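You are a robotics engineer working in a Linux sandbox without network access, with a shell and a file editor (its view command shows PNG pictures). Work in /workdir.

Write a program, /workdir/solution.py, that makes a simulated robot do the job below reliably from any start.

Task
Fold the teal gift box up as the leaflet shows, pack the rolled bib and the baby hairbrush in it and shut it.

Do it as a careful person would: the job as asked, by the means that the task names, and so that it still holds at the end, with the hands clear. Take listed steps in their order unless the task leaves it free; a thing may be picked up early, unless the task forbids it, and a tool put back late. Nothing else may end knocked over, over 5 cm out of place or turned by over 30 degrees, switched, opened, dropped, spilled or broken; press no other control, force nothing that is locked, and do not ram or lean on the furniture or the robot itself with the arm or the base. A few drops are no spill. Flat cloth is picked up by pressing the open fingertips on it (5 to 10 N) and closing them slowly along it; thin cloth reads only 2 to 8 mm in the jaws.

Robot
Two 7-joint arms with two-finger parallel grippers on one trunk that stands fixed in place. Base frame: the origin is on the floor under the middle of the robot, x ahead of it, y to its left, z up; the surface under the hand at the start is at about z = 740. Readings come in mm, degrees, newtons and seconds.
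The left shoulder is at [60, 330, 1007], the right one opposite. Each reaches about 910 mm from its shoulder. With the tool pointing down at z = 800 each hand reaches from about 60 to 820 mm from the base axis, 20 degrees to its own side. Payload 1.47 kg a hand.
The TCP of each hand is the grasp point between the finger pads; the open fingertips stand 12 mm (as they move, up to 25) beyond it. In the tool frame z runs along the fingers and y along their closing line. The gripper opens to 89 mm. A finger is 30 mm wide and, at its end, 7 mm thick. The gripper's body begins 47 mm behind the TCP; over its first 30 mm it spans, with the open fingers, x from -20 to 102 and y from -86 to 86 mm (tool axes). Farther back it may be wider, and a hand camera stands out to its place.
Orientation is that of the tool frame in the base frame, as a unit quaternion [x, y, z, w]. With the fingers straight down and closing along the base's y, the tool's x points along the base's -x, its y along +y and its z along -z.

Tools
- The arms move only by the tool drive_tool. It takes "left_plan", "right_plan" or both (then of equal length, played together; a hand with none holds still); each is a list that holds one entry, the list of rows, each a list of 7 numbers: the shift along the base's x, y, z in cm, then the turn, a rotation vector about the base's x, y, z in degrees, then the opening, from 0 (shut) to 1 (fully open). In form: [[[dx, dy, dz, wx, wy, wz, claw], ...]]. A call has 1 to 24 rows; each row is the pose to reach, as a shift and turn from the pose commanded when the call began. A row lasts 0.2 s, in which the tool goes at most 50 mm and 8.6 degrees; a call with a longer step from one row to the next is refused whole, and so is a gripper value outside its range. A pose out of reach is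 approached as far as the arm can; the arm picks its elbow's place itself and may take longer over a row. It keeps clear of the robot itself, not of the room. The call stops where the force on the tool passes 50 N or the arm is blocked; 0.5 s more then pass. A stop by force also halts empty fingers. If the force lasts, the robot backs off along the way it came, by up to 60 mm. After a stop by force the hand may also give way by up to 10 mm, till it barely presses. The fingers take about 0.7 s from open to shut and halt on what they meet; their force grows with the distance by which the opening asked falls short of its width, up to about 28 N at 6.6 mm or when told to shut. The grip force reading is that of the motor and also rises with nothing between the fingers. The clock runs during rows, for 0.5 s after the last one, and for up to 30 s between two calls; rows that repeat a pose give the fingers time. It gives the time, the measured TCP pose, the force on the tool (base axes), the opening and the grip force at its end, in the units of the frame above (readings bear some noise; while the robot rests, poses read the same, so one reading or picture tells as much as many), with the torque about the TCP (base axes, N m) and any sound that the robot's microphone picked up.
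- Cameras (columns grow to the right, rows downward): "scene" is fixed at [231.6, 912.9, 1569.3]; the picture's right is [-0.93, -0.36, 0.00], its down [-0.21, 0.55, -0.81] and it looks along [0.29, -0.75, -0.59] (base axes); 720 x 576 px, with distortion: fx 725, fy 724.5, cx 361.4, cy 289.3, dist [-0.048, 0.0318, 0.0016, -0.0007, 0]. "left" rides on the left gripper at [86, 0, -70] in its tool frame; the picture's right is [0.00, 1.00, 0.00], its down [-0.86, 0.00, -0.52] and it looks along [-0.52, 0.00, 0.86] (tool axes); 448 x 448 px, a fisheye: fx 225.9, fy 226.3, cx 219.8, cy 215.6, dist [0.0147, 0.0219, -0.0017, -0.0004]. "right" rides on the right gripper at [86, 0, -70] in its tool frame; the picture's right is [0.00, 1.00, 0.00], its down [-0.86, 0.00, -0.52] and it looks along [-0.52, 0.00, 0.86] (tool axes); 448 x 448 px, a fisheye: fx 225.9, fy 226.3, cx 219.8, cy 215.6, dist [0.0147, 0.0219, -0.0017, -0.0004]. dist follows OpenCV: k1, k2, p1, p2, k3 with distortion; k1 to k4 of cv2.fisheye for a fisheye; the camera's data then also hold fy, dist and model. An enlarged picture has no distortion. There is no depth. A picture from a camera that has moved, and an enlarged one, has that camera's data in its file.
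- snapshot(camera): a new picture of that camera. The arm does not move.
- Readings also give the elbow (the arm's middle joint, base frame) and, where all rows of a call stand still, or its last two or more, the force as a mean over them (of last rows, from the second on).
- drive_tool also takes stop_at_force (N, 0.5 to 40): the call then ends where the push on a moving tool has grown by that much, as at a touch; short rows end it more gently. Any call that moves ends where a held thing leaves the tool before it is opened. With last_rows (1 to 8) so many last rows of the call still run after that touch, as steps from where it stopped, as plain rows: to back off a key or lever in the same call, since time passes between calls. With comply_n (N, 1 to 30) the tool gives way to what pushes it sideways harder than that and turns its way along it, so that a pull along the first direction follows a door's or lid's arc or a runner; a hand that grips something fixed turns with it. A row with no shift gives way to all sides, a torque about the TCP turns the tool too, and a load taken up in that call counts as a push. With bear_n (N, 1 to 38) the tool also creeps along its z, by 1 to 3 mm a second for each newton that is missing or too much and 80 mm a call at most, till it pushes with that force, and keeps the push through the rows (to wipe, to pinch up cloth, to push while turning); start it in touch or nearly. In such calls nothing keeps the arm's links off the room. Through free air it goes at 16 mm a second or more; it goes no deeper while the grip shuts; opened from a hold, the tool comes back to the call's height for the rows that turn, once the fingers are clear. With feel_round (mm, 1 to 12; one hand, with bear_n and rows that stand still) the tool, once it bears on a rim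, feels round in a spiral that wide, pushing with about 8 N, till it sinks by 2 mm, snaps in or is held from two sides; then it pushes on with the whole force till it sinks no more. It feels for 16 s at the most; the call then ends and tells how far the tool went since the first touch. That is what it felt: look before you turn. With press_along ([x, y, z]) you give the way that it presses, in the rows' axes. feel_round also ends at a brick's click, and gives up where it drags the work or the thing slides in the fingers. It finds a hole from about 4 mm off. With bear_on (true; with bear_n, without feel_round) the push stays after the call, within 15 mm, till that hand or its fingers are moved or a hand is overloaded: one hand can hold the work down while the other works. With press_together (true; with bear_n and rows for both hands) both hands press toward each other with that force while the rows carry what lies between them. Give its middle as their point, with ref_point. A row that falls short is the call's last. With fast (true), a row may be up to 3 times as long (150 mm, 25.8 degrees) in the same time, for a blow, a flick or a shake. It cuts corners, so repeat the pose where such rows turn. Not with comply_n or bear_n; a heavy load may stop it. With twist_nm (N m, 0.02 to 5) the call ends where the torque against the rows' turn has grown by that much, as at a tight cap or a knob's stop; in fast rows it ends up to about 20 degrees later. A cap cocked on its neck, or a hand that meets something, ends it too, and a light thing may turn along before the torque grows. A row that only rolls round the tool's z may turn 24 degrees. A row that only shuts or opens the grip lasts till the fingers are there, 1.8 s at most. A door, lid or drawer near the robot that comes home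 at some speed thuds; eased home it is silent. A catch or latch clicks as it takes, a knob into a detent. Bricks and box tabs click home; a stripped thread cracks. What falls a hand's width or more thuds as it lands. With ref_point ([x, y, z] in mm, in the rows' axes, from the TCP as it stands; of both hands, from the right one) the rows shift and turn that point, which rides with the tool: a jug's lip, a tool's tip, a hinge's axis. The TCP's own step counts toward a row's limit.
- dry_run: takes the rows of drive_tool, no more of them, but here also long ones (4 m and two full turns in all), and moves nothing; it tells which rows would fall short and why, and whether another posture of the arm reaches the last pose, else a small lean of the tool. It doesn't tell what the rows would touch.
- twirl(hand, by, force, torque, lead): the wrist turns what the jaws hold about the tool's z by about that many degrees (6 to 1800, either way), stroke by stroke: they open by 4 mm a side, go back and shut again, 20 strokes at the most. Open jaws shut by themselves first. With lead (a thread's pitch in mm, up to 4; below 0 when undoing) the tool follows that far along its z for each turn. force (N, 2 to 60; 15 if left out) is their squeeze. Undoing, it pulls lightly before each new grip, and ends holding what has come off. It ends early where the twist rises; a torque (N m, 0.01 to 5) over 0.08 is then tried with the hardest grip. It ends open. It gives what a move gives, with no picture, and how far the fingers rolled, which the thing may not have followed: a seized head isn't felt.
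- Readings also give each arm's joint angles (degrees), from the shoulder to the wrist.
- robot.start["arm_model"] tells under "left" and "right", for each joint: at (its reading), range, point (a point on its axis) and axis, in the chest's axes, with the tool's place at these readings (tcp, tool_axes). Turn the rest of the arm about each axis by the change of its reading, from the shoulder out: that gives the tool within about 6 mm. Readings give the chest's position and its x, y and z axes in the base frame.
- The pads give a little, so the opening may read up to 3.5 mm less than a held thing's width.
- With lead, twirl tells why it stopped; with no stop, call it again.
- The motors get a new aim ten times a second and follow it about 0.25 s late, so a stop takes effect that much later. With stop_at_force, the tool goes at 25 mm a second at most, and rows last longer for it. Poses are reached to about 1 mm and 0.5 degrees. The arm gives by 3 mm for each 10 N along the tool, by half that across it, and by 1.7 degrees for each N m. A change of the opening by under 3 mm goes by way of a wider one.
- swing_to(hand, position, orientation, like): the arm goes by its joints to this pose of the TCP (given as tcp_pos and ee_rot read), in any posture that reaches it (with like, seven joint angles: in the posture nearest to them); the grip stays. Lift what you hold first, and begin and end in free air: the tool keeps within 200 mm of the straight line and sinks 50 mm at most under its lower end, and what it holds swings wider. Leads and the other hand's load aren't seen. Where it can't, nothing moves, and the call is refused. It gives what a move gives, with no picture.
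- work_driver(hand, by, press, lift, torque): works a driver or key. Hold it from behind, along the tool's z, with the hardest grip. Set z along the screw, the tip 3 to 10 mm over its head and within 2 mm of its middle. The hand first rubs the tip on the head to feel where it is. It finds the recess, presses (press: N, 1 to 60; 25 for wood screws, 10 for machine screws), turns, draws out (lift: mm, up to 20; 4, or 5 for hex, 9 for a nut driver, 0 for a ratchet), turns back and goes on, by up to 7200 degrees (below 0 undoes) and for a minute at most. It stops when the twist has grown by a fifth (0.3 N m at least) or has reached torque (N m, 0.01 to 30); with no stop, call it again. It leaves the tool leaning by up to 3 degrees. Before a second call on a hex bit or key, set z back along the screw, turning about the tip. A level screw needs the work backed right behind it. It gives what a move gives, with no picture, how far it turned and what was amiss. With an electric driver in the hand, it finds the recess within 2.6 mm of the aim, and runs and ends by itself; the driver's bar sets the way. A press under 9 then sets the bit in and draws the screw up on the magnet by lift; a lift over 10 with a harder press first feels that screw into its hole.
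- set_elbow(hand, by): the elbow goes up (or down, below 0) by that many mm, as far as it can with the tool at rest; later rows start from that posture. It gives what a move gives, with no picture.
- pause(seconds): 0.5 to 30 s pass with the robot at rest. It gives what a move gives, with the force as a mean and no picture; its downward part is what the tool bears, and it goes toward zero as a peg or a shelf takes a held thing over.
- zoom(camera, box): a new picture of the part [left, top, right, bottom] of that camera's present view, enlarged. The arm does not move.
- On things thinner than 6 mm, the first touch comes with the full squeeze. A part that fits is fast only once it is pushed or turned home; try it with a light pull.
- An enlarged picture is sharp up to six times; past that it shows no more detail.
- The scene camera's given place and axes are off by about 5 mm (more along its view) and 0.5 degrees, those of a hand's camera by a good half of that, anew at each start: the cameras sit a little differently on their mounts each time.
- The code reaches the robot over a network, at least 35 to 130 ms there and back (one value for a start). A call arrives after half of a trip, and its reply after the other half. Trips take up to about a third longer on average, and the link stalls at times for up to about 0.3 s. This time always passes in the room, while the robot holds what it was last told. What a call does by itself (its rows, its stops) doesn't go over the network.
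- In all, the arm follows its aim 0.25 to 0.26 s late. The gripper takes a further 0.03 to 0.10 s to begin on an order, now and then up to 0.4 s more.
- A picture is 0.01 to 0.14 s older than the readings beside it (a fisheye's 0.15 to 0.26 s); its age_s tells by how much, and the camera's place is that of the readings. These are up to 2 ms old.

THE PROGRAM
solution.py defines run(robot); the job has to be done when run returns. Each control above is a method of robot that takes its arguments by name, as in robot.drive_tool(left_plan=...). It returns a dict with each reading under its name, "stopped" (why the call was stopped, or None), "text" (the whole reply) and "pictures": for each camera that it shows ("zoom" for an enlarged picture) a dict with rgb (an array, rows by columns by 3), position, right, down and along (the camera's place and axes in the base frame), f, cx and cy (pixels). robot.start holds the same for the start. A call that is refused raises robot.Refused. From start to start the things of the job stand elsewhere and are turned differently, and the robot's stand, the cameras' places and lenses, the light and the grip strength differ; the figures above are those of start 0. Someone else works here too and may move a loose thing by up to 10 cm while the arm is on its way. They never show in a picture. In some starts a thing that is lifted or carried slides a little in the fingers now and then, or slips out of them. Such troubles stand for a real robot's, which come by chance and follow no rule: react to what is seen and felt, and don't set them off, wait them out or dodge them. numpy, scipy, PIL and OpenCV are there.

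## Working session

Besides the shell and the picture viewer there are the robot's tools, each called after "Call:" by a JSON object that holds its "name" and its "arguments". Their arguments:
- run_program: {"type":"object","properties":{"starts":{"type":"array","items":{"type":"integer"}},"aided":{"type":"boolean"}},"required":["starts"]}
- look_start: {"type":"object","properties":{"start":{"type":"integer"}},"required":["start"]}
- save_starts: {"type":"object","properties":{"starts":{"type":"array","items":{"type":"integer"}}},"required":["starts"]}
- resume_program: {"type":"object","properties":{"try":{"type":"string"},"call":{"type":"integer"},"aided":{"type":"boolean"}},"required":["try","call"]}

Start 0 reads:
time_s: 0.0
left_tcp_pos: [455.8, 79.7, 1037.8]
left_ee_rot: [0.0, 1.0, 0.0, 0.0]
left_force: [-0.6, -0.7, -0.1]
left_ft_torque: [0.02, -0.01, 0.0]
left_grip_width: 89.3
left_grip_force: 0.0
left_joint angles: [28.9, -2.1, 3.3, 107.6, 0.1, 74.5, -147.8]
left_elbow: [94.6, 305.8, 1301.4]
right_tcp_pos: [472.8, -317.5, 995.1]
right_ee_rot: [0.0, 1.0, 0.0, 0.0]
right_force: [-1.0, 0.3, 0.9]
right_ft_torque: [0.01, -0.02, 0.0]
right_grip_width: 88.6
right_grip_force: 0.1
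right_joint angles: [75.2, -30.0, -62.2, 123.5, -27.5, 73.5, -155.2]
right_elbow: [72.8, -465.1, 1272.2]
chest position: [-0.1, -0.0, 1007.0]
chest axes: [[1.0, 0.0004, 0.0], [-0.0004, 1.0, 0.0], [0.0, 0.0, 1.0]]
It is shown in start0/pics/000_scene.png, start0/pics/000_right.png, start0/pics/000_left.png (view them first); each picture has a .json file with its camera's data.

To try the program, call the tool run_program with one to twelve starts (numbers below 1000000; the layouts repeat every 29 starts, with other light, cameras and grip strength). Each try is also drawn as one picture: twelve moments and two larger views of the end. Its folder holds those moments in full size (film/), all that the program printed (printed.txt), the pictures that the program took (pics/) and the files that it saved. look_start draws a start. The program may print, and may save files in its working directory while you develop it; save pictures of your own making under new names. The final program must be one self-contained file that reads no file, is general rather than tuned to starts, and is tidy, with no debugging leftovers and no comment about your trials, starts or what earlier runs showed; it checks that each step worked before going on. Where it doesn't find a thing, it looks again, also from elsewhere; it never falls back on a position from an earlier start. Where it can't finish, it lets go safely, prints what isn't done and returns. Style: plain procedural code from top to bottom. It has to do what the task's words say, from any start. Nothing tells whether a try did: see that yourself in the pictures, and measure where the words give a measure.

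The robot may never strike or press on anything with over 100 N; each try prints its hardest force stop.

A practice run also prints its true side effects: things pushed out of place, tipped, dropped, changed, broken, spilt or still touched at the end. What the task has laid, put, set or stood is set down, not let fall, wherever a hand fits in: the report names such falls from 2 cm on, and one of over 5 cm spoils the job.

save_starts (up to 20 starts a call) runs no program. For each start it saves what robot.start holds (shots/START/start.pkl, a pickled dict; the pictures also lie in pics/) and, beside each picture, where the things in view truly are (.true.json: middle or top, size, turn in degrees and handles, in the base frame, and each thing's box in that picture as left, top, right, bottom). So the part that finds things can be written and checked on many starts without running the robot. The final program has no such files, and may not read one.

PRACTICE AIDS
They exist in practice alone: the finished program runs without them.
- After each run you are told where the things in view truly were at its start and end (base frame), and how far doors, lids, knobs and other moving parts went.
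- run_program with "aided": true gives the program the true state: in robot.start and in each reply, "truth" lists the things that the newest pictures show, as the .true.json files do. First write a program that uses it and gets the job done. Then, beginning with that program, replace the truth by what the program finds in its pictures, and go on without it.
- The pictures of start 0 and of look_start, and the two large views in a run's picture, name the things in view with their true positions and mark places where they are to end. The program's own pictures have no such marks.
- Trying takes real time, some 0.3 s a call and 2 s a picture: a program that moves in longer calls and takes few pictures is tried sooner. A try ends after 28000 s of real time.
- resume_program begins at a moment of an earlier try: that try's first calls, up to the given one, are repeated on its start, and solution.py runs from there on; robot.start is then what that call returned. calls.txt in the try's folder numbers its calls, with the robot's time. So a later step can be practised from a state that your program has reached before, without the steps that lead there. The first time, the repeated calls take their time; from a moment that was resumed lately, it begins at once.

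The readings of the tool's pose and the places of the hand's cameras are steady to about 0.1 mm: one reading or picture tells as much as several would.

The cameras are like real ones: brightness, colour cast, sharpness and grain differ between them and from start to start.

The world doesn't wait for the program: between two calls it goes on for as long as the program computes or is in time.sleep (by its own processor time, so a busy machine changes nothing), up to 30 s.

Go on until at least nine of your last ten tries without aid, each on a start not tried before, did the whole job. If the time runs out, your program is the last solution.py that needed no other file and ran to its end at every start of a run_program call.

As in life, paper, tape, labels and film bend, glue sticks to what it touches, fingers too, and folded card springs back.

```bash
cd /workdir; ls -laR . | head -50; cat start0/pics/*.json; nproc; free -g; python3 -V
```

```text
.:
total 16
drwxr-xr-x  4 agent agent 4096 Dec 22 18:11 .
drwxr-xr-x 22 root  root  4096 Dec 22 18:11 ..
drwxr-xr-x  2 agent agent 4096 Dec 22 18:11 pics
drwxr-xr-x  3 agent agent 4096 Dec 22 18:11 start0

./pics:
total 8
drwxr-xr-x 2 agent agent 4096 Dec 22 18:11 .
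drwxr-xr-x 4 agent agent 4096 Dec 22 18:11 ..

./start0:
total 12
drwxr-xr-x 3 agent agent 4096 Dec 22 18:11 .
drwxr-xr-x 4 agent agent 4096 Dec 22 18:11 ..
drwxr-xr-x 2 agent agent 4096 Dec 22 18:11 pics

./start0/pics:
total 1068
drwxr-xr-x 2 agent agent   4096 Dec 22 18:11 .
drwxr-xr-x 3 agent agent   4096 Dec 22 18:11 ..
-rw-r--r-- 1 agent agent    268 Jan  1  1970 000_left.json
-rw-r--r-- 1 agent agent 275987 Jan  1  1970 000_left.png
-rw-r--r-- 1 agent agent    271 Jan  1  1970 000_right.json
-rw-r--r-- 1 agent agent 261869 Jan  1  1970 000_right.png
-rw-r--r-- 1 agent agent    275 Jan  1  1970 000_scene.json
-rw-r--r-- 1 agent agent 531322 Jan  1  1970 000_scene.png
{"position": [370.3, 79.3, 1107.9], "right": [-0.0001, 1.0, 0.0002], "down": [0.856, -0.0001, 0.5169], "along": [0.5169, 0.0003, -0.856], "f": 225.9, "cx": 219.8, "cy": 215.6, "fy": 226.3, "dist": [0.0147, 0.0219, -0.0017, -0.0004], "model": "fisheye", "age_s": 0.157}{"position": [387.0, -316.5, 1064.5], "right": [-0.0005, 1.0, 0.0001], "down": [0.8558, 0.0004, 0.5173], "along": [0.5173, 0.0003, -0.8558], "f": 225.9, "cx": 219.8, "cy": 215.6, "fy": 226.3, "dist": [0.0147, 0.0219, -0.0017, -0.0004], "model": "fisheye", "age_s": 0.178}{"position": [231.6, 912.9, 1569.3], "right": [-0.9342, -0.3568, 0.0], "down": [-0.2113, 0.5532, -0.8058], "along": [0.2875, -0.7528, -0.5922], "f": 725.0, "cx": 361.4, "cy": 289.3, "fy": 724.5, "dist": [-0.048, 0.0318, 0.0016, -0.0007, 0], "model": "radial", "age_s": 0.096}2
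               total        used        free      shared  buff/cache   available
Mem:               3           0           3           0           0           3
Swap:              0           0           0
Python 3.13.15
```

View /workdir/start0/pics/000_scene.png

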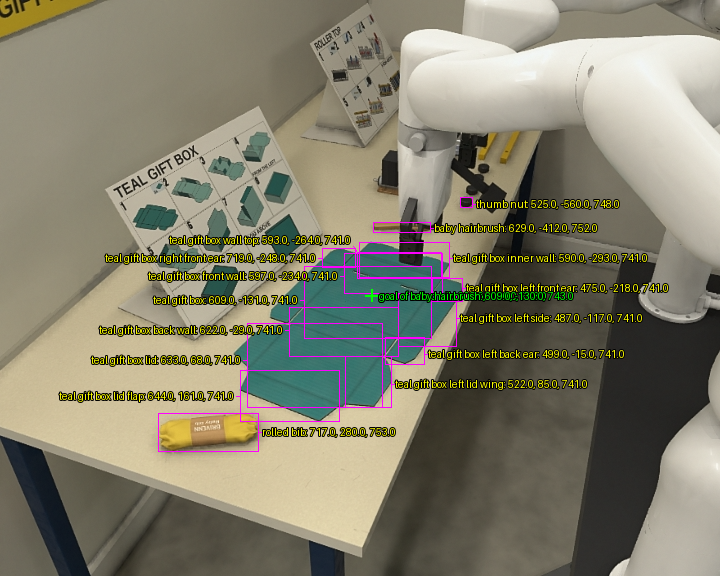

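View /workdir/start0/pics/000_right.png

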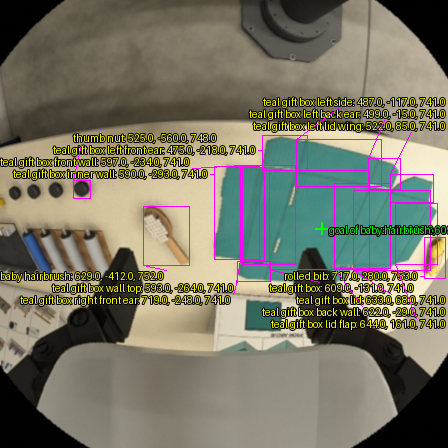

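View /workdir/start0/pics/000_left.png

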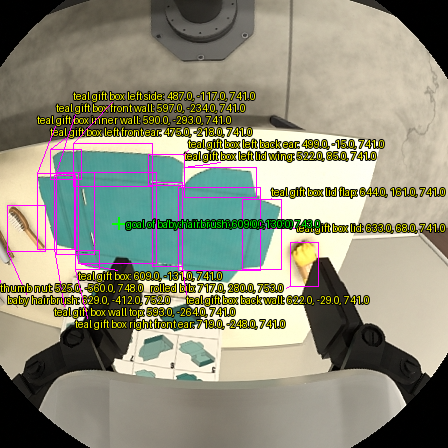

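Call:
{"name": "save_starts", "arguments": {"starts": [0,1,2,3,4,5,6,7,8,9,10,11,12,13,14,15,16,17,18,19]}}

```text
shots/0: start.pkl, pics/000_scene.true.json, pics/000_right.true.json, pics/000_left.true.json
shots/1: start.pkl, pics/000_scene.true.json, pics/000_right.true.json, pics/000_left.true.json
shots/2: start.pkl, pics/000_scene.true.json, pics/000_right.true.json, pics/000_left.true.json
shots/3: start.pkl, pics/000_scene.true.json, pics/000_right.true.json, pics/000_left.true.json
shots/4: start.pkl, pics/000_scene.true.json, pics/000_right.true.json, pics/000_left.true.json
shots/5: start.pkl, pics/000_scene.true.json, pics/000_right.true.json, pics/000_left.true.json
shots/6: start.pkl, pics/000_scene.true.json, pics/000_right.true.json, pics/000_left.true.json
shots/7: start.pkl, pics/000_scene.true.json, pics/000_right.true.json, pics/000_left.true.json
shots/8: start.pkl, pics/000_scene.true.json, pics/000_right.true.json, pics/000_left.true.json
shots/9: start.pkl, pics/000_scene.true.json, pics/000_right.true.json, pics/000_left.true.json
shots/10: start.pkl, pics/000_scene.true.json, pics/000_right.true.json, pics/000_left.true.json
shots/11: start.pkl, pics/000_scene.true.json, pics/000_right.true.json, pics/000_left.true.json
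shots/12: start.pkl, pics/000_scene.true.json, pics/000_right.true.json, pics/000_left.true.json
shots/13: start.pkl, pics/000_scene.true.json, pics/000_right.true.json, pics/000_left.true.json
shots/14: start.pkl, pics/000_scene.true.json, pics/000_right.true.json, pics/000_left.true.json
shots/15: start.pkl, pics/000_scene.true.json, pics/000_right.true.json, pics/000_left.true.json
shots/16: start.pkl, pics/000_scene.true.json, pics/000_right.true.json, pics/000_left.true.json
shots/17: start.pkl, pics/000_scene.true.json, pics/000_right.true.json, pics/000_left.true.json
shots/18: start.pkl, pics/000_scene.true.json, pics/000_right.true.json, pics/000_left.true.json
shots/19: start.pkl, pics/000_scene.true.json, pics/000_right.true.json, pics/000_left.true.json
```

Call:
{"name": "save_starts", "arguments": {"starts": [20,21,22,23,24,25,26,27,28]}}

```text
shots/20: start.pkl, pics/000_scene.true.json, pics/000_right.true.json, pics/000_left.true.json
shots/21: start.pkl, pics/000_scene.true.json, pics/000_right.true.json, pics/000_left.true.json
shots/22: start.pkl, pics/000_scene.true.json, pics/000_right.true.json, pics/000_left.true.json
shots/23: start.pkl, pics/000_scene.true.json, pics/000_right.true.json, pics/000_left.true.json
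shots/24: start.pkl, pics/000_scene.true.json, pics/000_right.true.json, pics/000_left.true.json
shots/25: start.pkl, pics/000_scene.true.json, pics/000_right.true.json, pics/000_left.true.json
shots/26: start.pkl, pics/000_scene.true.json, pics/000_right.true.json, pics/000_left.true.json
shots/27: start.pkl, pics/000_scene.true.json, pics/000_right.true.json, pics/000_left.true.json
shots/28: start.pkl, pics/000_scene.true.json, pics/000_right.true.json, pics/000_left.true.json
```

```bash
cd /workdir; ls shots/0 shots/0/pics; cat shots/0/pics/000_scene.true.json; echo; cat shots/0/pics/000_left.true.json; python3 -c "
import pickle
d=pickle.load(open('shots/0/start.pkl','rb'))
for k,v in d.items():
    if k=='pictures':
        for c,p in v.items(): print(c,{a:(b if a!='rgb' else b.shape) for a,b in p.items()})
    else: print(k,v)
"; pip list 2>/dev/null
```

```text
shots/0:
pics
start.pkl

shots/0/pics:
000_left.json
000_left.png
000_left.true.json
000_right.json
000_right.png
000_right.true.json
000_scene.json
000_scene.png
000_scene.true.json
{"time_s": 0.0, "things": [{"name": "teal gift box", "centre": [609.0, -131.0, 741.0], "size": [193.0, 153.0, 3.0], "yaw": -7.0, "tilt": 0, "foot_top_z": [740.0, 743.0], "box": [304, 266, 431, 338]}, {"name": "rolled bib", "centre": [717.0, 280.0, 753.0], "size": [131.0, 47.0, 25.0], "yaw": 29.0, "tilt": 0, "foot_top_z": [740.0, 765.0], "box": [158, 413, 258, 451]}, {"name": "teal gift box inside", "top": [609.0, -130.0, 743.0], "size": [166.0, 116.0], "yaw": -7.0}, {"name": "baby hairbrush", "centre": [629.0, -412.0, 752.0], "size": [136.0, 42.0, 25.0], "yaw": 24.0, "tilt": 0, "foot_top_z": [740.0, 765.0], "box": [373, 222, 430, 232]}, {"name": "teal gift box left front ear", "centre": [475.0, -218.0, 741.0], "handles": [[482.0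, -242.0, 741.0]], "moves": "turns", "axis": [-0.99, 0.12, 0.0], "pivot": [478.0, -189.0, 741.0], "now": -0.0, "shut_open": [90.0, 0.0], "box": [432, 278, 462, 301]}, {"name": "teal gift box inner wall", "centre": [590.0, -293.0, 741.0], "handles": [[587.0, -311.0, 741.0]], "moves": "turns", "axis": [-0.99, 0.12, 0.0], "pivot": [593.0, -267.0, 741.0], "now": -0.0, "shut_open": [90.0, 0.0], "box": [359, 242, 449, 277]}, {"name": "teal gift box wall top", "centre": [593.0, -264.0, 741.0], "moves": "turns", "axis": [-0.99, 0.12, 0.0], "pivot": [594.0, -260.0, 741.0], "now": -0.0, "shut_open": [90.0, 0.0], "box": [357, 252, 441, 278]}, {"name": "teal gift box front wall", "centre": [597.0, -234.0, 741.0], "moves": "turns", "axis": [-0.99, 0.12, 0.0], "pivot": [600.0, -207.0, 741.0], "now": -0.0, "shut_open": [90.0, 0.0], "box": [344, 253, 442, 293]}, {"name": "teal gift box left lid wing", "centre": [522.0, 85.0, 741.0], "handles": [[507.0, 100.0, 741.0]], "moves": "turns", "axis": [0.12, 0.99, 0.0], "pivot": [542.0, 79.0, 741.0], "now": 0.0, "shut_open": [90.0, 0.0], "box": [345, 356, 391, 407]}, {"name": "teal gift box left back ear", "centre": [499.0, -15.0, 741.0], "handles": [[513.0, 6.0, 741.0]], "moves": "turns", "axis": [0.99, -0.12, 0.0], "pivot": [495.0, -44.0, 741.0], "now": 0.0, "shut_open": [90.0, 0.0], "box": [385, 337, 424, 364]}, {"name": "teal gift box left side", "centre": [487.0, -117.0, 741.0], "moves": "turns", "axis": [0.12, 0.99, 0.0], "pivot": [513.0, -120.0, 741.0], "now": 0.0, "shut_open": [90.0, 0.0], "box": [398, 293, 456, 346]}, {"name": "teal gift box lid", "centre": [633.0, 68.0, 741.0], "moves": "turns", "axis": [0.99, -0.12, 0.0], "pivot": [625.0, -3.0, 741.0], "now": 0.0, "shut_open": [90.0, 0.0], "box": [247, 323, 382, 407]}, {"name": "thumb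 nut", "centre": [525.0, -560.0, 748.0], "size": [28.0, 28.0, 17.0], "yaw": 90.0, "tilt": 0, "foot_top_z": [740.0, 757.0], "box": [460, 197, 472, 207]}, {"name": "teal gift box back wall", "centre": [622.0, -29.0, 741.0], "moves": "turns", "axis": [0.99, -0.12, 0.0], "pivot": [618.0, -55.0, 741.0], "now": -0.0, "shut_open": [90.0, 0.0], "box": [289, 307, 398, 356]}, {"name": "teal gift box right front ear", "centre": [719.0, -248.0, 741.0], "handles": [[712.0, -270.0, 741.0]], "moves": "turns", "axis": [-0.99, 0.12, 0.0], "pivot": [723.0, -219.0, 741.0], "now": -0.0, "shut_open": [90.0, 0.0], "box": [322, 248, 355, 267]}, {"name": "teal gift box lid flap", "centre": [644.0, 161.0, 741.0], "handles": [[646.0, 176.0, 741.0]], "moves": "turns", "axis": [0.99, -0.12, 0.0], "pivot": [642.0, 139.0, 741.0], "now": 0.0, "shut_open": [90.0, 0.0], "box": [240, 370, 339, 421]}]}
{"time_s": 0.0, "things": [{"name": "teal gift box", "centre": [609.0, -131.0, 741.0], "size": [193.0, 153.0, 3.0], "yaw": -7.0, "tilt": 0, "foot_top_z": [740.0, 743.0], "box": [78, 172, 156, 263]}, {"name": "rolled bib", "centre": [717.0, 280.0, 753.0], "size": [131.0, 47.0, 25.0], "yaw": 29.0, "tilt": 0, "foot_top_z": [740.0, 765.0], "box": [290, 242, 318, 286]}, {"name": "teal gift box inside", "top": [609.0, -130.0, 743.0], "size": [166.0, 116.0], "yaw": -7.0}, {"name": "baby hairbrush", "centre": [629.0, -412.0, 752.0], "size": [136.0, 42.0, 25.0], "yaw": 24.0, "tilt": 0, "foot_top_z": [740.0, 765.0], "box": [7, 205, 45, 251]}, {"name": "teal gift box left front ear", "centre": [475.0, -218.0, 741.0], "handles": [[482.0, -242.0, 741.0]], "moves": "turns", "axis": [-0.99, 0.12, 0.0], "pivot": [478.0, -189.0, 741.0], "now": -0.0, "shut_open": [90.0, 0.0], "box": [50, 149, 81, 179]}, {"name": "teal gift box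 inner wall", "centre": [590.0, -293.0, 741.0], "handles": [[587.0, -311.0, 741.0]], "moves": "turns", "axis": [-0.99, 0.12, 0.0], "pivot": [593.0, -267.0, 741.0], "now": -0.0, "shut_open": [90.0, 0.0], "box": [37, 173, 74, 249]}, {"name": "teal gift box wall top", "centre": [593.0, -264.0, 741.0], "moves": "turns", "axis": [-0.99, 0.12, 0.0], "pivot": [594.0, -260.0, 741.0], "now": -0.0, "shut_open": [90.0, 0.0], "box": [54, 175, 75, 249]}, {"name": "teal gift box front wall", "centre": [597.0, -234.0, 741.0], "moves": "turns", "axis": [-0.99, 0.12, 0.0], "pivot": [600.0, -207.0, 741.0], "now": -0.0, "shut_open": [90.0, 0.0], "box": [56, 172, 94, 254]}, {"name": "teal gift box left lid wing", "centre": [522.0, 85.0, 741.0], "handles": [[507.0, 100.0, 741.0]], "moves": "turns", "axis": [0.12, 0.99, 0.0], "pivot": [542.0, 79.0, 741.0], "now": 0.0, "shut_open": [90.0, 0.0], "box": [184, 167, 256, 197]}, {"name": "teal gift box left back ear", "centre": [499.0, -15.0, 741.0], "handles": [[513.0, 6.0, 741.0]], "moves": "turns", "axis": [0.99, -0.12, 0.0], "pivot": [495.0, -44.0, 741.0], "now": 0.0, "shut_open": [90.0, 0.0], "box": [148, 154, 184, 185]}, {"name": "teal gift box left side", "centre": [487.0, -117.0, 741.0], "moves": "turns", "axis": [0.12, 0.99, 0.0], "pivot": [513.0, -120.0, 741.0], "now": 0.0, "shut_open": [90.0, 0.0], "box": [73, 143, 152, 186]}, {"name": "teal gift box lid", "centre": [633.0, 68.0, 741.0], "moves": "turns", "axis": [0.99, -0.12, 0.0], "pivot": [625.0, -3.0, 741.0], "now": 0.0, "shut_open": [90.0, 0.0], "box": [178, 187, 260, 270]}, {"name": "thumb nut", "centre": [525.0, -560.0, 748.0], "size": [28.0, 28.0, 17.0], "yaw": 90.0, "tilt": 0, "foot_top_z": [740.0, 757.0], "box": [-26, 189, -16, 201]}, {"name": "teal gift box back wall", "centre":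 [622.0, -29.0, 741.0], "moves": "turns", "axis": [0.99, -0.12, 0.0], "pivot": [618.0, -55.0, 741.0], "now": -0.0, "shut_open": [90.0, 0.0], "box": [152, 182, 182, 266]}, {"name": "teal gift box right front ear", "centre": [719.0, -248.0, 741.0], "handles": [[712.0, -270.0, 741.0]], "moves": "turns", "axis": [-0.99, 0.12, 0.0], "pivot": [723.0, -219.0, 741.0], "now": -0.0, "shut_open": [90.0, 0.0], "box": [75, 250, 99, 269]}, {"name": "teal gift box lid flap", "centre": [644.0, 161.0, 741.0], "handles": [[646.0, 176.0, 741.0]], "moves": "turns", "axis": [0.99, -0.12, 0.0], "pivot": [642.0, 139.0, 741.0], "now": 0.0, "shut_open": [90.0, 0.0], "box": [242, 199, 281, 269]}]}stopped None
text time_s: 0.0
left_tcp_pos: [455.8, 79.7, 1037.8]
left_ee_rot: [0.0, 1.0, 0.0, 0.0]
left_force: [-0.6, -0.7, -0.1]
left_ft_torque: [0.02, -0.01, 0.0]
left_grip_width: 89.3
left_grip_force: 0.0
left_joint angles: [28.9, -2.1, 3.3, 107.6, 0.1, 74.5, -147.8]
left_elbow: [94.6, 305.8, 1301.4]
right_tcp_pos: [472.8, -317.5, 995.1]
right_ee_rot: [0.0, 1.0, 0.0, 0.0]
right_force: [-1.0, 0.3, 0.9]
right_ft_torque: [0.01, -0.02, 0.0]
right_grip_width: 88.6
right_grip_force: 0.1
right_joint angles: [75.2, -30.0, -62.2, 123.5, -27.5, 73.5, -155.2]
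right_elbow: [72.8, -465.1, 1272.2]
chest position: [-0.1, -0.0, 1007.0]
chest axes: [[1.0, 0.0004, 0.0], [-0.0004, 1.0, 0.0], [0.0, 0.0, 1.0]]
time_s 0.0
left_tcp_pos [455.8, 79.7, 1037.8]
left_ee_rot [0.0, 1.0, 0.0, 0.0]
left_force [-0.6, -0.7, -0.1]
left_ft_torque [0.02, -0.01, 0.0]
left_grip_width 89.3
left_grip_force 0.0
left_joint angles [28.9, -2.1, 3.3, 107.6, 0.1, 74.5, -147.8]
left_elbow [94.6, 305.8, 1301.4]
right_tcp_pos [472.8, -317.5, 995.1]
right_ee_rot [0.0, 1.0, 0.0, 0.0]
right_force [-1.0, 0.3, 0.9]
right_ft_torque [0.01, -0.02, 0.0]
right_grip_width 88.6
right_grip_force 0.1
right_joint angles [75.2, -30.0, -62.2, 123.5, -27.5, 73.5, -155.2]
right_elbow [72.8, -465.1, 1272.2]
chest position [-0.1, -0.0, 1007.0]
chest axes [[1.0, 0.0004, 0.0], [-0.0004, 1.0, 0.0], [0.0, 0.0, 1.0]]
scene {'position': array([ 231.6,  912.9, 1569.3]), 'right': array([-0.9342, -0.3568,  0.    ]), 'down': array([-0.2113,  0.5532, -0.8058]), 'along': array([ 0.2875, -0.7528, -0.5922]), 'f': 725.0, 'cx': 361.4, 'cy': 289.3, 'fy': 724.5, 'dist': array([-0.048 ,  0.0318,  0.0016, -0.0007,  0.    ]), 'model': 'radial', 'age_s': 0.096, 'rgb': (576, 720, 3)}
right {'position': array([ 387. , -316.5, 1064.5]), 'right': array([-5.e-04,  1.e+00,  1.e-04]), 'down': array([8.558e-01, 4.000e-04, 5.173e-01]), 'along': array([ 5.173e-01,  3.000e-04, -8.558e-01]), 'f': 225.9, 'cx': 219.8, 'cy': 215.6, 'fy': 226.3, 'dist': array([ 0.0147,  0.0219, -0.0017, -0.0004]), 'model': 'fisheye', 'age_s': 0.178, 'rgb': (448, 448, 3)}
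left {'position': array([ 370.3,   79.3, 1107.9]), 'right': array([-1.e-04,  1.e+00,  2.e-04]), 'down': array([ 8.560e-01, -1.000e-04,  5.169e-01]), 'along': array([ 5.169e-01,  3.000e-04, -8.560e-01]), 'f': 225.9, 'cx': 219.8, 'cy': 215.6, 'fy': 226.3, 'dist': array([ 0.0147,  0.0219, -0.0017, -0.0004]), 'model': 'fisheye', 'age_s': 0.157, 'rgb': (448, 448, 3)}
arm_model {'left': {'at': [28.92, -2.11, 3.33, 107.65, 0.12, 74.47, -147.77], 'range': [[-175.0, 175.0], [-116.0, 118.0], [-175.0, 175.0], [-3.0, 181.0], [-175.0, 175.0], [-95.0, 178.0], [-175.0, 175.0]], 'point': [[60.0, 330.0, 0.0], [60.0, 330.0, 0.0], [50.5, 335.2, 292.8], [94.9, 307.2, 294.7], [391.6, 120.1, 277.7], [391.6, 120.1, 277.7], [455.9, 79.6, 180.6]], 'axis': [[0.0, 0.0, -1.0], [0.4836, 0.8753, 0.0], [0.0323, -0.0178, -0.9993], [0.5336, 0.8458, 0.0021], [-0.8152, 0.5136, 0.2679], [0.5331, 0.8461, 0.0001], [0.0001, -0.0001, 1.0]], 'slides': [False, False, False, False, False, False, False], 'tcp': [455.9, 79.6, 30.9], 'tool_axes': [[-1.0, -0.0003, 0.0001], [-0.0003, 1.0, 0.0001], [-0.0001, 0.0001, -1.0]]}, 'right': {'at': [75.16, -30.02, -62.24, 123.47, -27.5, 73.55, -155.19], 'range': [[-175.0, 175.0], [-116.0, 118.0], [-175.0, 175.0], [-3.0, 181.0], [-175.0, 175.0], [-95.0, 178.0], [-175.0, 175.0]], 'point': [[60.0, -330.0, 0.0], [60.0, -330.0, 0.0], [22.4, -471.7, 253.7], [72.8, -463.2, 265.9], [403.6, -349.5, 234.9], [403.6, -349.5, 234.9], [472.6, -317.6, 137.9]], 'axis': [[0.0, 0.0, 1.0], [-0.9666, 0.2562, 0.0], [-0.1282, -0.4837, 0.8658], [-0.2539, 0.8599, 0.4428], [0.8704, 0.4028, -0.2831], [-0.42, 0.9075, -0.0001], [0.0002, 0.0, -1.0]], 'slides': [False, False, False, False, False, False, False], 'tcp': [472.6, -317.6, -11.9], 'tool_axes': [[-1.0, -0.0004, -0.0002], [-0.0004, 1.0, 0.0], [0.0002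, 0.0, -1.0]]}}
```

```bash
cd /workdir; python3 -c "
import cv2,scipy,numpy,PIL; print(cv2.__version__,scipy.__version__,numpy.__version__,PIL.__version__)
try:
    import matplotlib; print(matplotlib.__version__)
except Exception as e: print(e)
"
mkdir -p tmp
cat > tmp/a.py <<'E'
import json,glob,numpy as np,cv2,pickle
ims=[]
for s in range(29):
    T={}
    for f in glob.glob(f'shots/{s}/pics/*.true.json'):
        for t in json.load(open(f))['things']: T[t['name']]=t
    b=T['teal gift box']
    d=pickle.load(open(f'shots/{s}/start.pkl','rb'))
    print(s,b['centre'],b['size'],b['yaw'],'lid',T.get('teal gift box lid',{}).get('centre'),'| bib',[T.get('rolled bib',{}).get(k) for k in('centre','size','yaw')],'| brush',[T.get('baby hairbrush',{}).get(k) for k in('centre','size','yaw')],[n for n in T if 'teal' not in n and n not in('rolled bib','baby hairbrush')])
    print('     ',d['left_tcp_pos'],d['right_tcp_pos'],d['chest position'],d['scene']['position'] if 'scene' in d else d['pictures']['scene']['position'])
    ims.append(cv2.resize(cv2.imread(f'shots/{s}/pics/000_scene.png'),(480,384),interpolation=cv2.INTER_AREA))
ims.append(ims[0]*0)
for k in range(0,30,12):
    L=ims[k:k+12]
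    while len(L)<12:L.append(ims[-1])
    cv2.imwrite(f'tmp/m{k}.png',np.vstack([np.hstack(L[i:i+4]) for i in range(0,12,4)]))
E
python3 tmp/a.py
```

```text
4.12.0 1.16.1 2.3.5 12.3.0
No module named 'matplotlib'
0 [609.0, -131.0, 741.0] [193.0, 153.0, 3.0] -7.0 lid [633.0, 68.0, 741.0] | bib [[717.0, 280.0, 753.0], [131.0, 47.0, 25.0], 29.0] | brush [[629.0, -412.0, 752.0], [136.0, 42.0, 25.0], 24.0] ['thumb nut']
      [455.8, 79.7, 1037.8] [472.8, -317.5, 995.1] [-0.1, -0.0, 1007.0] [ 231.6  912.9 1569.3]
1 [597.0, -26.0, 741.0] [193.0, 153.0, 3.0] 25.0 lid [513.0, 157.0, 741.0] | bib [[760.0, 328.0, 753.0], [131.0, 47.0, 25.0], -4.0] | brush [[623.0, -350.0, 752.0], [136.0, 42.0, 25.0], -131.0] ['thumb nut']
      [445.4, 673.0, 981.1] [435.9, -156.5, 1051.6] [-0.1, -0.1, 1006.8] [ 214.8  593.3 1735.5]
2 [585.0, -206.0, 741.0] [193.0, 153.0, 3.0] 8.0 lid [555.0, -7.0, 741.0] | bib [[553.0, 214.0, 753.0], [131.0, 47.0, 25.0], -14.0] | brush [[472.0, -466.0, 752.0], [136.0, 42.0, 25.0], 35.0] ['thumb nut']
      [462.8, 6.9, 1027.4] [458.2, -447.9, 980.0] [-0.1, -0.1, 1007.0] [ 351.1 1314.6 1729.7]
3 [564.0, 55.0, 741.0] [193.0, 153.0, 3.0] 178.0 lid [557.0, -146.0, 741.0] | bib [[492.0, 309.0, 753.0], [131.0, 47.0, 25.0], 27.0] | brush [[577.0, -348.0, 752.0], [136.0, 42.0, 25.0], 0.0] []
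      [428.4, 175.2, 1047.5] [443.0, -134.0, 991.9] [0.0, -0.1, 1006.9] [ 274.7 -701.8 1407.1]
4 [600.0, -15.0, 741.0] [193.0, 153.0, 3.0] -15.0 lid [654.0, 179.0, 741.0] | bib [[565.0, 309.0, 753.0], [131.0, 47.0, 25.0], -150.0] | brush [[537.0, -326.0, 752.0], [136.0, 42.0, 25.0], 98.0] ['thumb nut']
      [442.6, 134.7, 1057.9] [457.6, -264.4, 1001.3] [0.0, 0.1, 1007.0] [ 234.7  710.8 1351.7]
5 [625.0, -52.0, 741.0] [193.0, 153.0, 3.0] 22.0 lid None | bib [[850.0, 233.0, 753.0], [131.0, 47.0, 25.0], 38.0] | brush [[832.0, -454.0, 752.0], [136.0, 42.0, 25.0], -1.0] ['thumb nut', 'guide rail']
      [379.9, 571.0, 1064.0] [322.9, -632.1, 974.5] [-0.2, -0.0, 1007.0] [  94.4 -479.6 1797.2]
6 [615.0, -50.0, 741.0] [193.0, 153.0, 3.0] 25.0 lid [528.0, 132.0, 741.0] | bib [[620.0, 327.0, 753.0], [131.0, 47.0, 25.0], -6.0] | brush [[542.0, -436.0, 752.0], [136.0, 42.0, 25.0], 175.0] []
      [481.3, 110.5, 1045.2] [406.3, -221.3, 1057.9] [-0.1, -0.0, 1006.7] [ 392.8  632.6 1489.5]
7 [470.0, -46.0, 741.0] [193.0, 153.0, 3.0] -22.0 lid [545.0, 141.0, 741.0] | bib [[552.0, 326.0, 753.0], [131.0, 47.0, 25.0], 173.0] | brush [[686.0, -206.0, 752.0], [136.0, 42.0, 25.0], -120.0] []
      [479.0, 236.2, 978.3] [420.7, -192.9, 1028.4] [-0.0, 0.1, 1006.9] [ -55.1 -743.4 2231.2]
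8 [615.0, 3.0, 741.0] [193.0, 153.0, 3.0] 30.0 lid [514.0, 177.0, 741.0] | bib [[571.0, 394.0, 753.0], [131.0, 47.0, 25.0], -66.0] | brush [[564.0, -323.0, 752.0], [136.0, 42.0, 25.0], 150.0] []
      [419.1, 196.1, 1045.6] [423.7, -186.5, 1081.1] [0.1, 0.1, 1007.0] [ 333.   799.6 1363. ]
9 [488.0, 12.0, 741.0] [193.0, 153.0, 3.0] -31.0 lid [592.0, 185.0, 741.0] | bib [[486.0, 377.0, 753.0], [131.0, 47.0, 25.0], 50.0] | brush [[561.0, -344.0, 752.0], [136.0, 42.0, 25.0], 84.0] []
      [422.6, 188.3, 1063.8] [440.8, -140.7, 1030.0] [-0.0, 0.0, 1007.2] [ 330.6  627.6 1579.2]
10 [603.0, -116.0, 741.0] [193.0, 153.0, 3.0] 7.0 lid [578.0, 83.0, 741.0] | bib [[618.0, 305.0, 753.0], [131.0, 47.0, 25.0], -53.0] | brush [[623.0, -414.0, 752.0], [136.0, 42.0, 25.0], 166.0] ['thumb nut']
      [502.3, 93.6, 1040.6] [309.4, -643.2, 1081.6] [0.0, -0.0, 1007.0] [ 216.7 -709.3 1706.2]
11 [617.0, -91.0, 741.0] [193.0, 153.0, 3.0] 18.0 lid None | bib [[868.0, 241.0, 753.0], [131.0, 47.0, 25.0], -46.0] | brush [[692.0, -413.0, 752.0], [136.0, 42.0, 25.0], -55.0] ['thumb nut', 'plain roller']
      [478.6, 632.1, 983.4] [549.2, -354.6, 1045.1] [-0.1, 0.0, 1007.0] [ 487.3  720.1 1707. ]
12 [503.0, -10.0, 741.0] [193.0, 153.0, 3.0] 37.0 lid [381.0, 150.0, 741.0] | bib [[467.0, 364.0, 753.0], [131.0, 47.0, 25.0], 4.0] | brush [[622.0, -309.0, 752.0], [136.0, 42.0, 25.0], -151.0] ['thumb nut']
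      [415.5, 204.1, 1066.3] [409.5, -215.6, 1040.6] [0.1, 0.3, 1007.1] [  84.1  963.6 1648.2]
13 [569.0, -77.0, 741.0] [193.0, 153.0, 3.0] -17.0 lid [627.0, 116.0, 741.0] | bib [[581.0, 314.0, 753.0], [131.0, 47.0, 25.0], 176.0] | brush [[574.0, -344.0, 752.0], [136.0, 42.0, 25.0], -14.0] []
      [446.2, 123.2, 1025.1] [425.9, -181.0, 1014.1] [-0.1, -0.1, 1007.1] [ 438.8 1084.3 1535. ]
14 [543.0, -193.0, 741.0] [193.0, 153.0, 3.0] 4.0 lid [530.0, 8.0, 741.0] | bib [[587.0, 212.0, 753.0], [131.0, 47.0, 25.0], 160.0] | brush [[697.0, -507.0, 752.0], [136.0, 42.0, 25.0], -55.0] ['thumb nut']
      [457.4, 71.3, 1043.3] [493.4, -369.8, 986.0] [-0.1, -0.1, 1007.2] [ 503.8 -870.5 1506.2]
15 [554.0, -5.0, 741.0] [193.0, 153.0, 3.0] 172.0 lid None | bib [[500.0, 287.0, 753.0], [131.0, 47.0, 25.0], 72.0] | brush [[588.0, -407.0, 752.0], [136.0, 42.0, 25.0], 108.0] ['thumb nut', 'plain roller']
      [594.5, 237.8, 989.9] [337.7, -618.8, 1040.3] [0.0, -0.1, 1007.1] [ 216.6 -632.8 1705. ]
16 [584.0, -109.0, 741.0] [193.0, 153.0, 3.0] 17.0 lid None | bib [[791.0, 212.0, 753.0], [131.0, 47.0, 25.0], 178.0] | brush [[691.0, -426.0, 752.0], [136.0, 42.0, 25.0], -1.0] ['thumb nut', 'plain roller']
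      [490.4, 614.9, 1024.4] [455.2, -356.2, 1024.1] [-0.3, 0.1, 1006.9] [  57.5 -916.4 1655.5]
17 [610.0, -130.0, 741.0] [193.0, 153.0, 3.0] 7.0 lid [587.0, 70.0, 741.0] | bib [[550.0, 252.0, 753.0], [131.0, 47.0, 25.0], 127.0] | brush [[623.0, -511.0, 752.0], [136.0, 42.0, 25.0], 94.0] ['thumb nut']
      [522.9, 94.4, 1023.6] [286.7, -660.1, 1006.5] [0.1, 0.1, 1007.1] [ 371.3  626.8 1541.7]
18 [621.0, -75.0, 741.0] [193.0, 153.0, 3.0] 5.0 lid [604.0, 126.0, 741.0] | bib [[475.0, 382.0, 753.0], [131.0, 47.0, 25.0], -32.0] | brush [[640.0, -387.0, 752.0], [136.0, 42.0, 25.0], 22.0] ['thumb nut']
      [448.6, 114.1, 1018.8] [467.0, -201.3, 989.2] [0.1, 0.2, 1007.1] [ 165.3  710.  1444.7]
19 [567.0, -27.0, 741.0] [193.0, 153.0, 3.0] -10.0 lid [604.0, 171.0, 741.0] | bib [[596.0, 435.0, 753.0], [131.0, 47.0, 25.0], 48.0] | brush [[515.0, -302.0, 752.0], [136.0, 42.0, 25.0], -86.0] ['thumb nut']
      [433.3, 163.0, 1068.9] [434.6, -159.0, 1065.8] [-0.0, -0.2, 1007.1] [ 434.2 -590.5 1565.1]
20 [616.0, 114.0, 741.0] [193.0, 153.0, 3.0] 166.0 lid [569.0, -81.0, 741.0] | bib [[632.0, 421.0, 753.0], [131.0, 47.0, 25.0], 106.0] | brush [[633.0, -307.0, 752.0], [136.0, 42.0, 25.0], -141.0] []
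      [432.4, 250.2, 1017.9] [378.6, -99.9, 1062.0] [-0.1, 0.1, 1006.9] [ 425.7 1077.9 1641.8]
21 [578.0, -95.0, 741.0] [193.0, 153.0, 3.0] -16.0 lid [634.0, 99.0, 741.0] | bib [[568.0, 337.0, 753.0], [131.0, 47.0, 25.0], 65.0] | brush [[659.0, -346.0, 752.0], [136.0, 42.0, 25.0], 29.0] ['thumb nut']
      [450.5, 105.4, 991.7] [324.3, -631.1, 1013.0] [0.1, -0.1, 1007.0] [ 333.1  744.9 1435.5]
22 [546.0, -85.0, 741.0] [193.0, 153.0, 3.0] -9.0 lid [576.0, 114.0, 741.0] | bib [[408.0, 313.0, 753.0], [131.0, 47.0, 25.0], 126.0] | brush [[675.0, -408.0, 752.0], [136.0, 42.0, 25.0], -1.0] ['thumb nut']
      [382.7, 82.5, 1072.6] [394.6, -241.7, 1075.2] [0.1, -0.1, 1007.0] [ 375.7  727.  1493.9]
23 [489.0, -84.0, 741.0] [193.0, 153.0, 3.0] 35.0 lid [373.0, 80.0, 741.0] | bib [[538.0, 310.0, 753.0], [131.0, 47.0, 25.0], -129.0] | brush [[694.0, -291.0, 752.0], [136.0, 42.0, 25.0], 69.0] ['thumb nut', 'plain roller']
      [441.5, 139.1, 1021.8] [332.2, -624.1, 1023.9] [-0.0, 0.0, 1007.1] [ 275.3  190.5 1818.7]
24 [585.0, 66.0, 741.0] [193.0, 153.0, 3.0] 175.0 lid [566.0, -134.0, 741.0] | bib [[810.0, 319.0, 753.0], [131.0, 47.0, 25.0], -159.0] | brush [[634.0, -402.0, 752.0], [136.0, 42.0, 25.0], -105.0] []
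      [341.8, 614.3, 1060.8] [431.3, -168.4, 1047.2] [0.1, -0.0, 1006.9] [ 213.9  561.7 1780.4]
25 [514.0, 16.0, 741.0] [193.0, 153.0, 3.0] -12.0 lid None | bib [[665.0, 386.0, 753.0], [131.0, 47.0, 25.0], -18.0] | brush [[700.0, -317.0, 752.0], [136.0, 42.0, 25.0], 134.0] ['thumb nut', 'guide rail', 'brake roller', 'plain roller', 'roller rest', 'roller frame']
      [342.6, 613.5, 1013.7] [450.5, -667.7, 1030.5] [0.1, -0.0, 1007.0] [ 263.6  833.2 2083.1]
26 [546.0, -109.0, 741.0] [193.0, 153.0, 3.0] 2.0 lid None | bib [[676.0, 259.0, 753.0], [131.0, 47.0, 25.0], 44.0] | brush [[655.0, -347.0, 752.0], [136.0, 42.0, 25.0], -165.0] ['thumb nut', 'plain roller']
      [477.9, 632.9, 984.0] [474.6, -244.8, 1014.5] [0.1, -0.1, 1007.0] [ 362.3 -857.1 1832.8]
27 [597.0, 54.0, 741.0] [193.0, 153.0, 3.0] -27.0 lid [689.0, 233.0, 741.0] | bib [[492.0, 385.0, 753.0], [131.0, 47.0, 25.0], 168.0] | brush [[696.0, -206.0, 752.0], [136.0, 42.0, 25.0], 130.0] []
      [582.4, 261.6, 980.8] [624.8, -207.9, 975.0] [-0.1, -0.2, 1007.0] [ 242.3  -38.8 1746.9]
28 [534.0, -51.0, 741.0] [193.0, 153.0, 3.0] 2.0 lid [527.0, 150.0, 741.0] | bib [[462.0, 383.0, 753.0], [131.0, 47.0, 25.0], 95.0] | brush [[686.0, -357.0, 752.0], [136.0, 42.0, 25.0], -22.0] ['thumb nut']
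      [419.1, 196.0, 1052.4] [402.6, -228.4, 1082.5] [0.0, 0.0, 1007.0] [ 174.7 -461.2 1703.8]
```

View /workdir/tmp/m0.png

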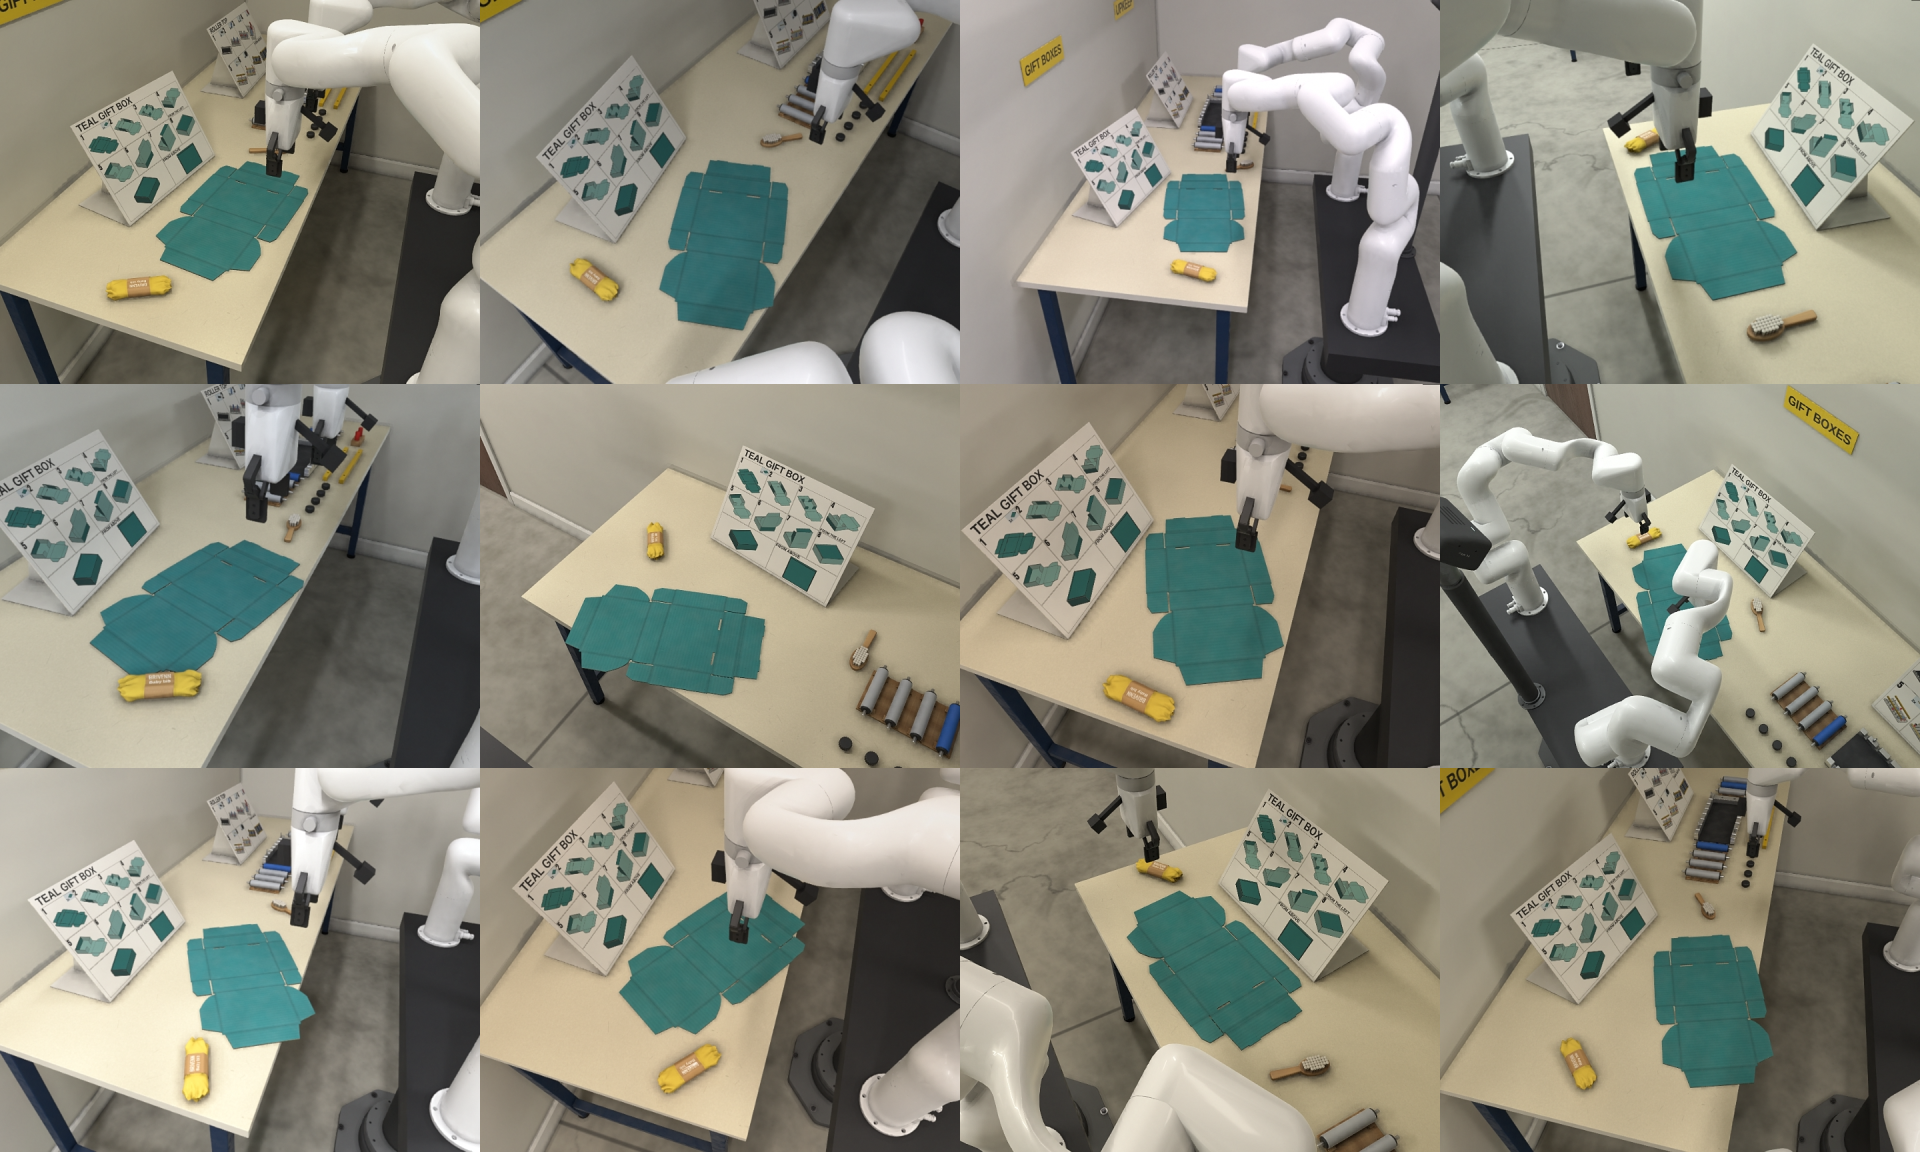

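View /workdir/tmp/m12.png

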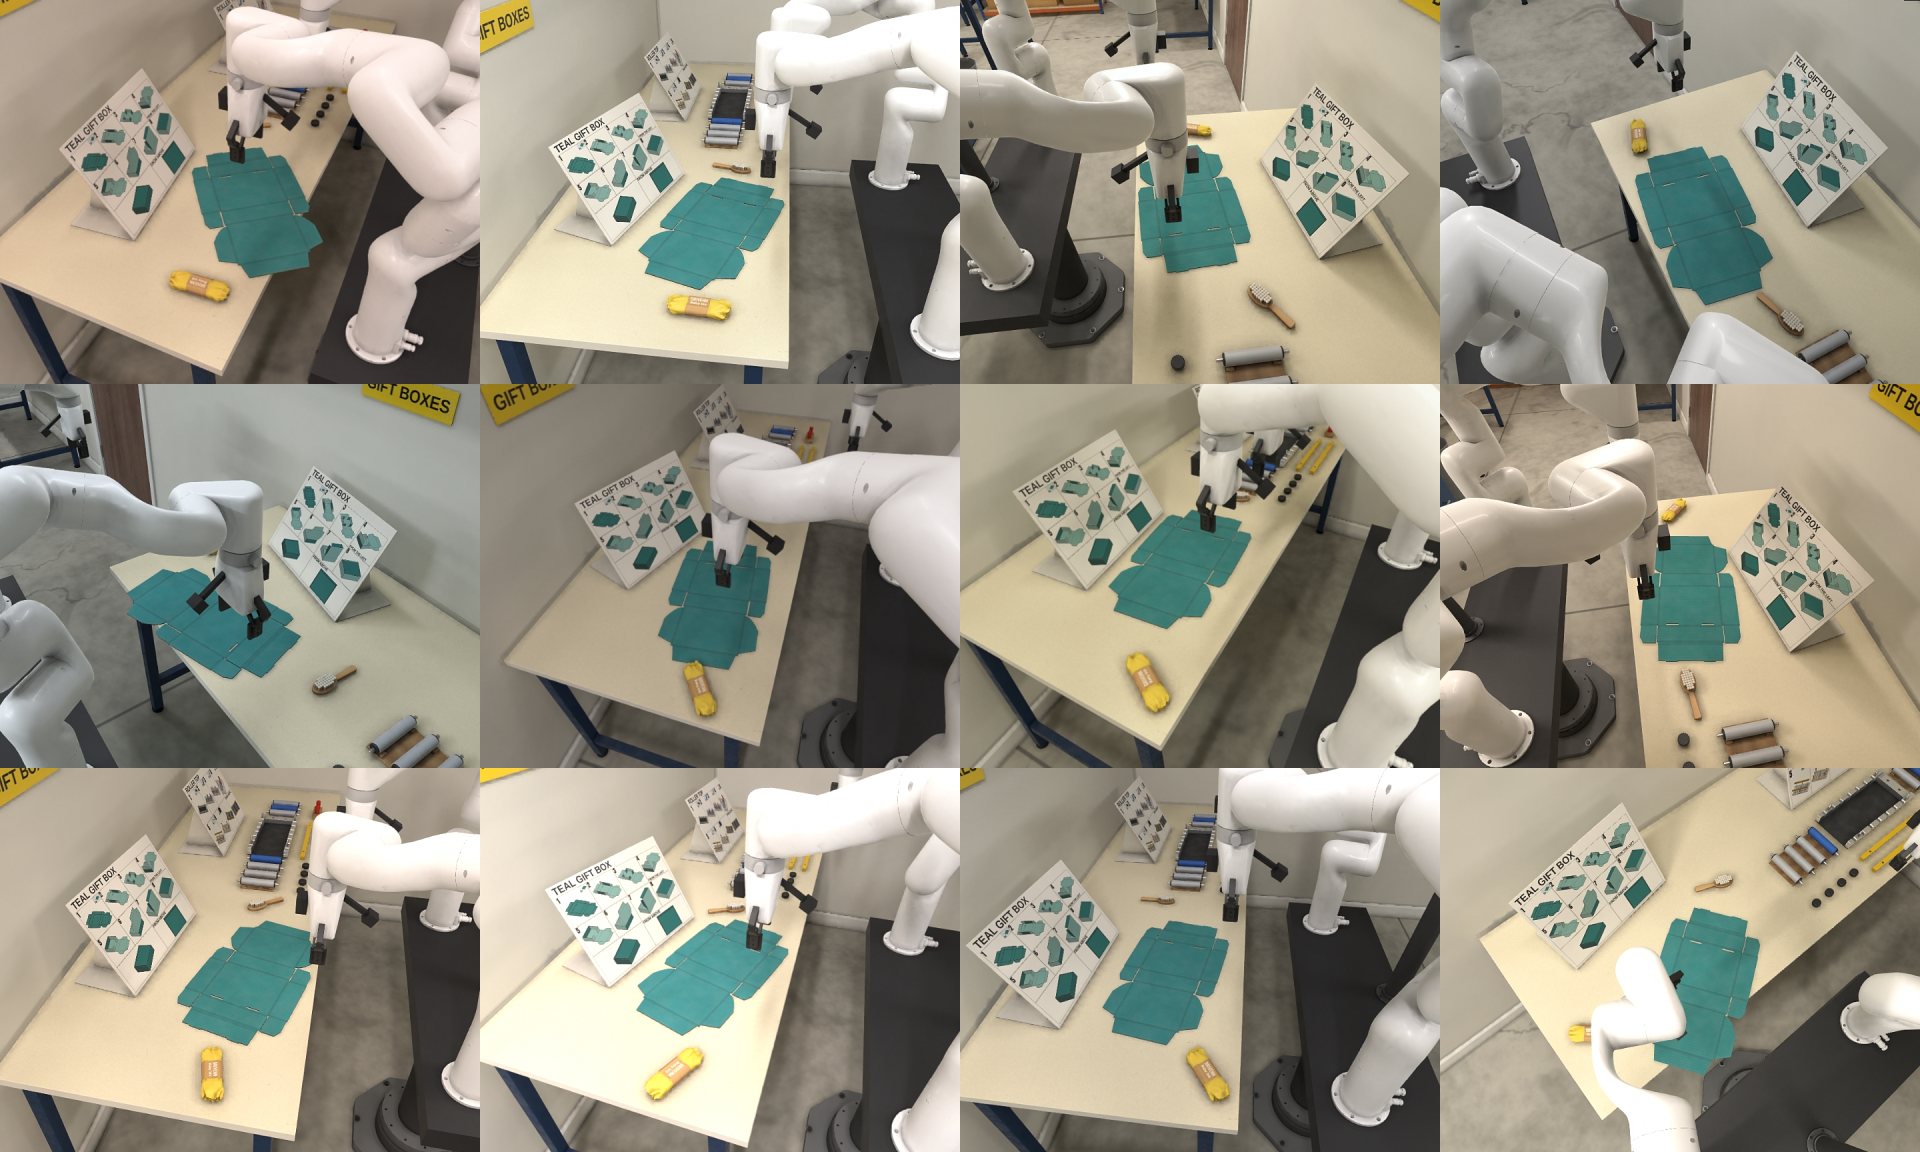

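```bash
cd /workdir; cat > solution.py <<'E'
import numpy as np, pickle
def run(robot):
    print(robot.start.keys())
    print(robot.start.get('truth'))
    for box in ([130,60,370,260],):
        pass
    r=robot.zoom(camera='scene',box=[345,45,645,340])
    r=robot.zoom(camera='scene',box=[375,60,500,180])
    r=robot.zoom(camera='scene',box=[460,90,610,210])
    r=robot.zoom(camera='scene',box=[350,130,480,250])
    r=robot.zoom(camera='scene',box=[430,160,590,300])
    r=robot.zoom(camera='scene',box=[110,280,450,480])
    r=robot.zoom(camera='scene',box=[280,300,440,480])
    r=robot.zoom(camera='scene',box=[120,280,300,460])
    print(r['text'])
E
```

```text
(no output)
```

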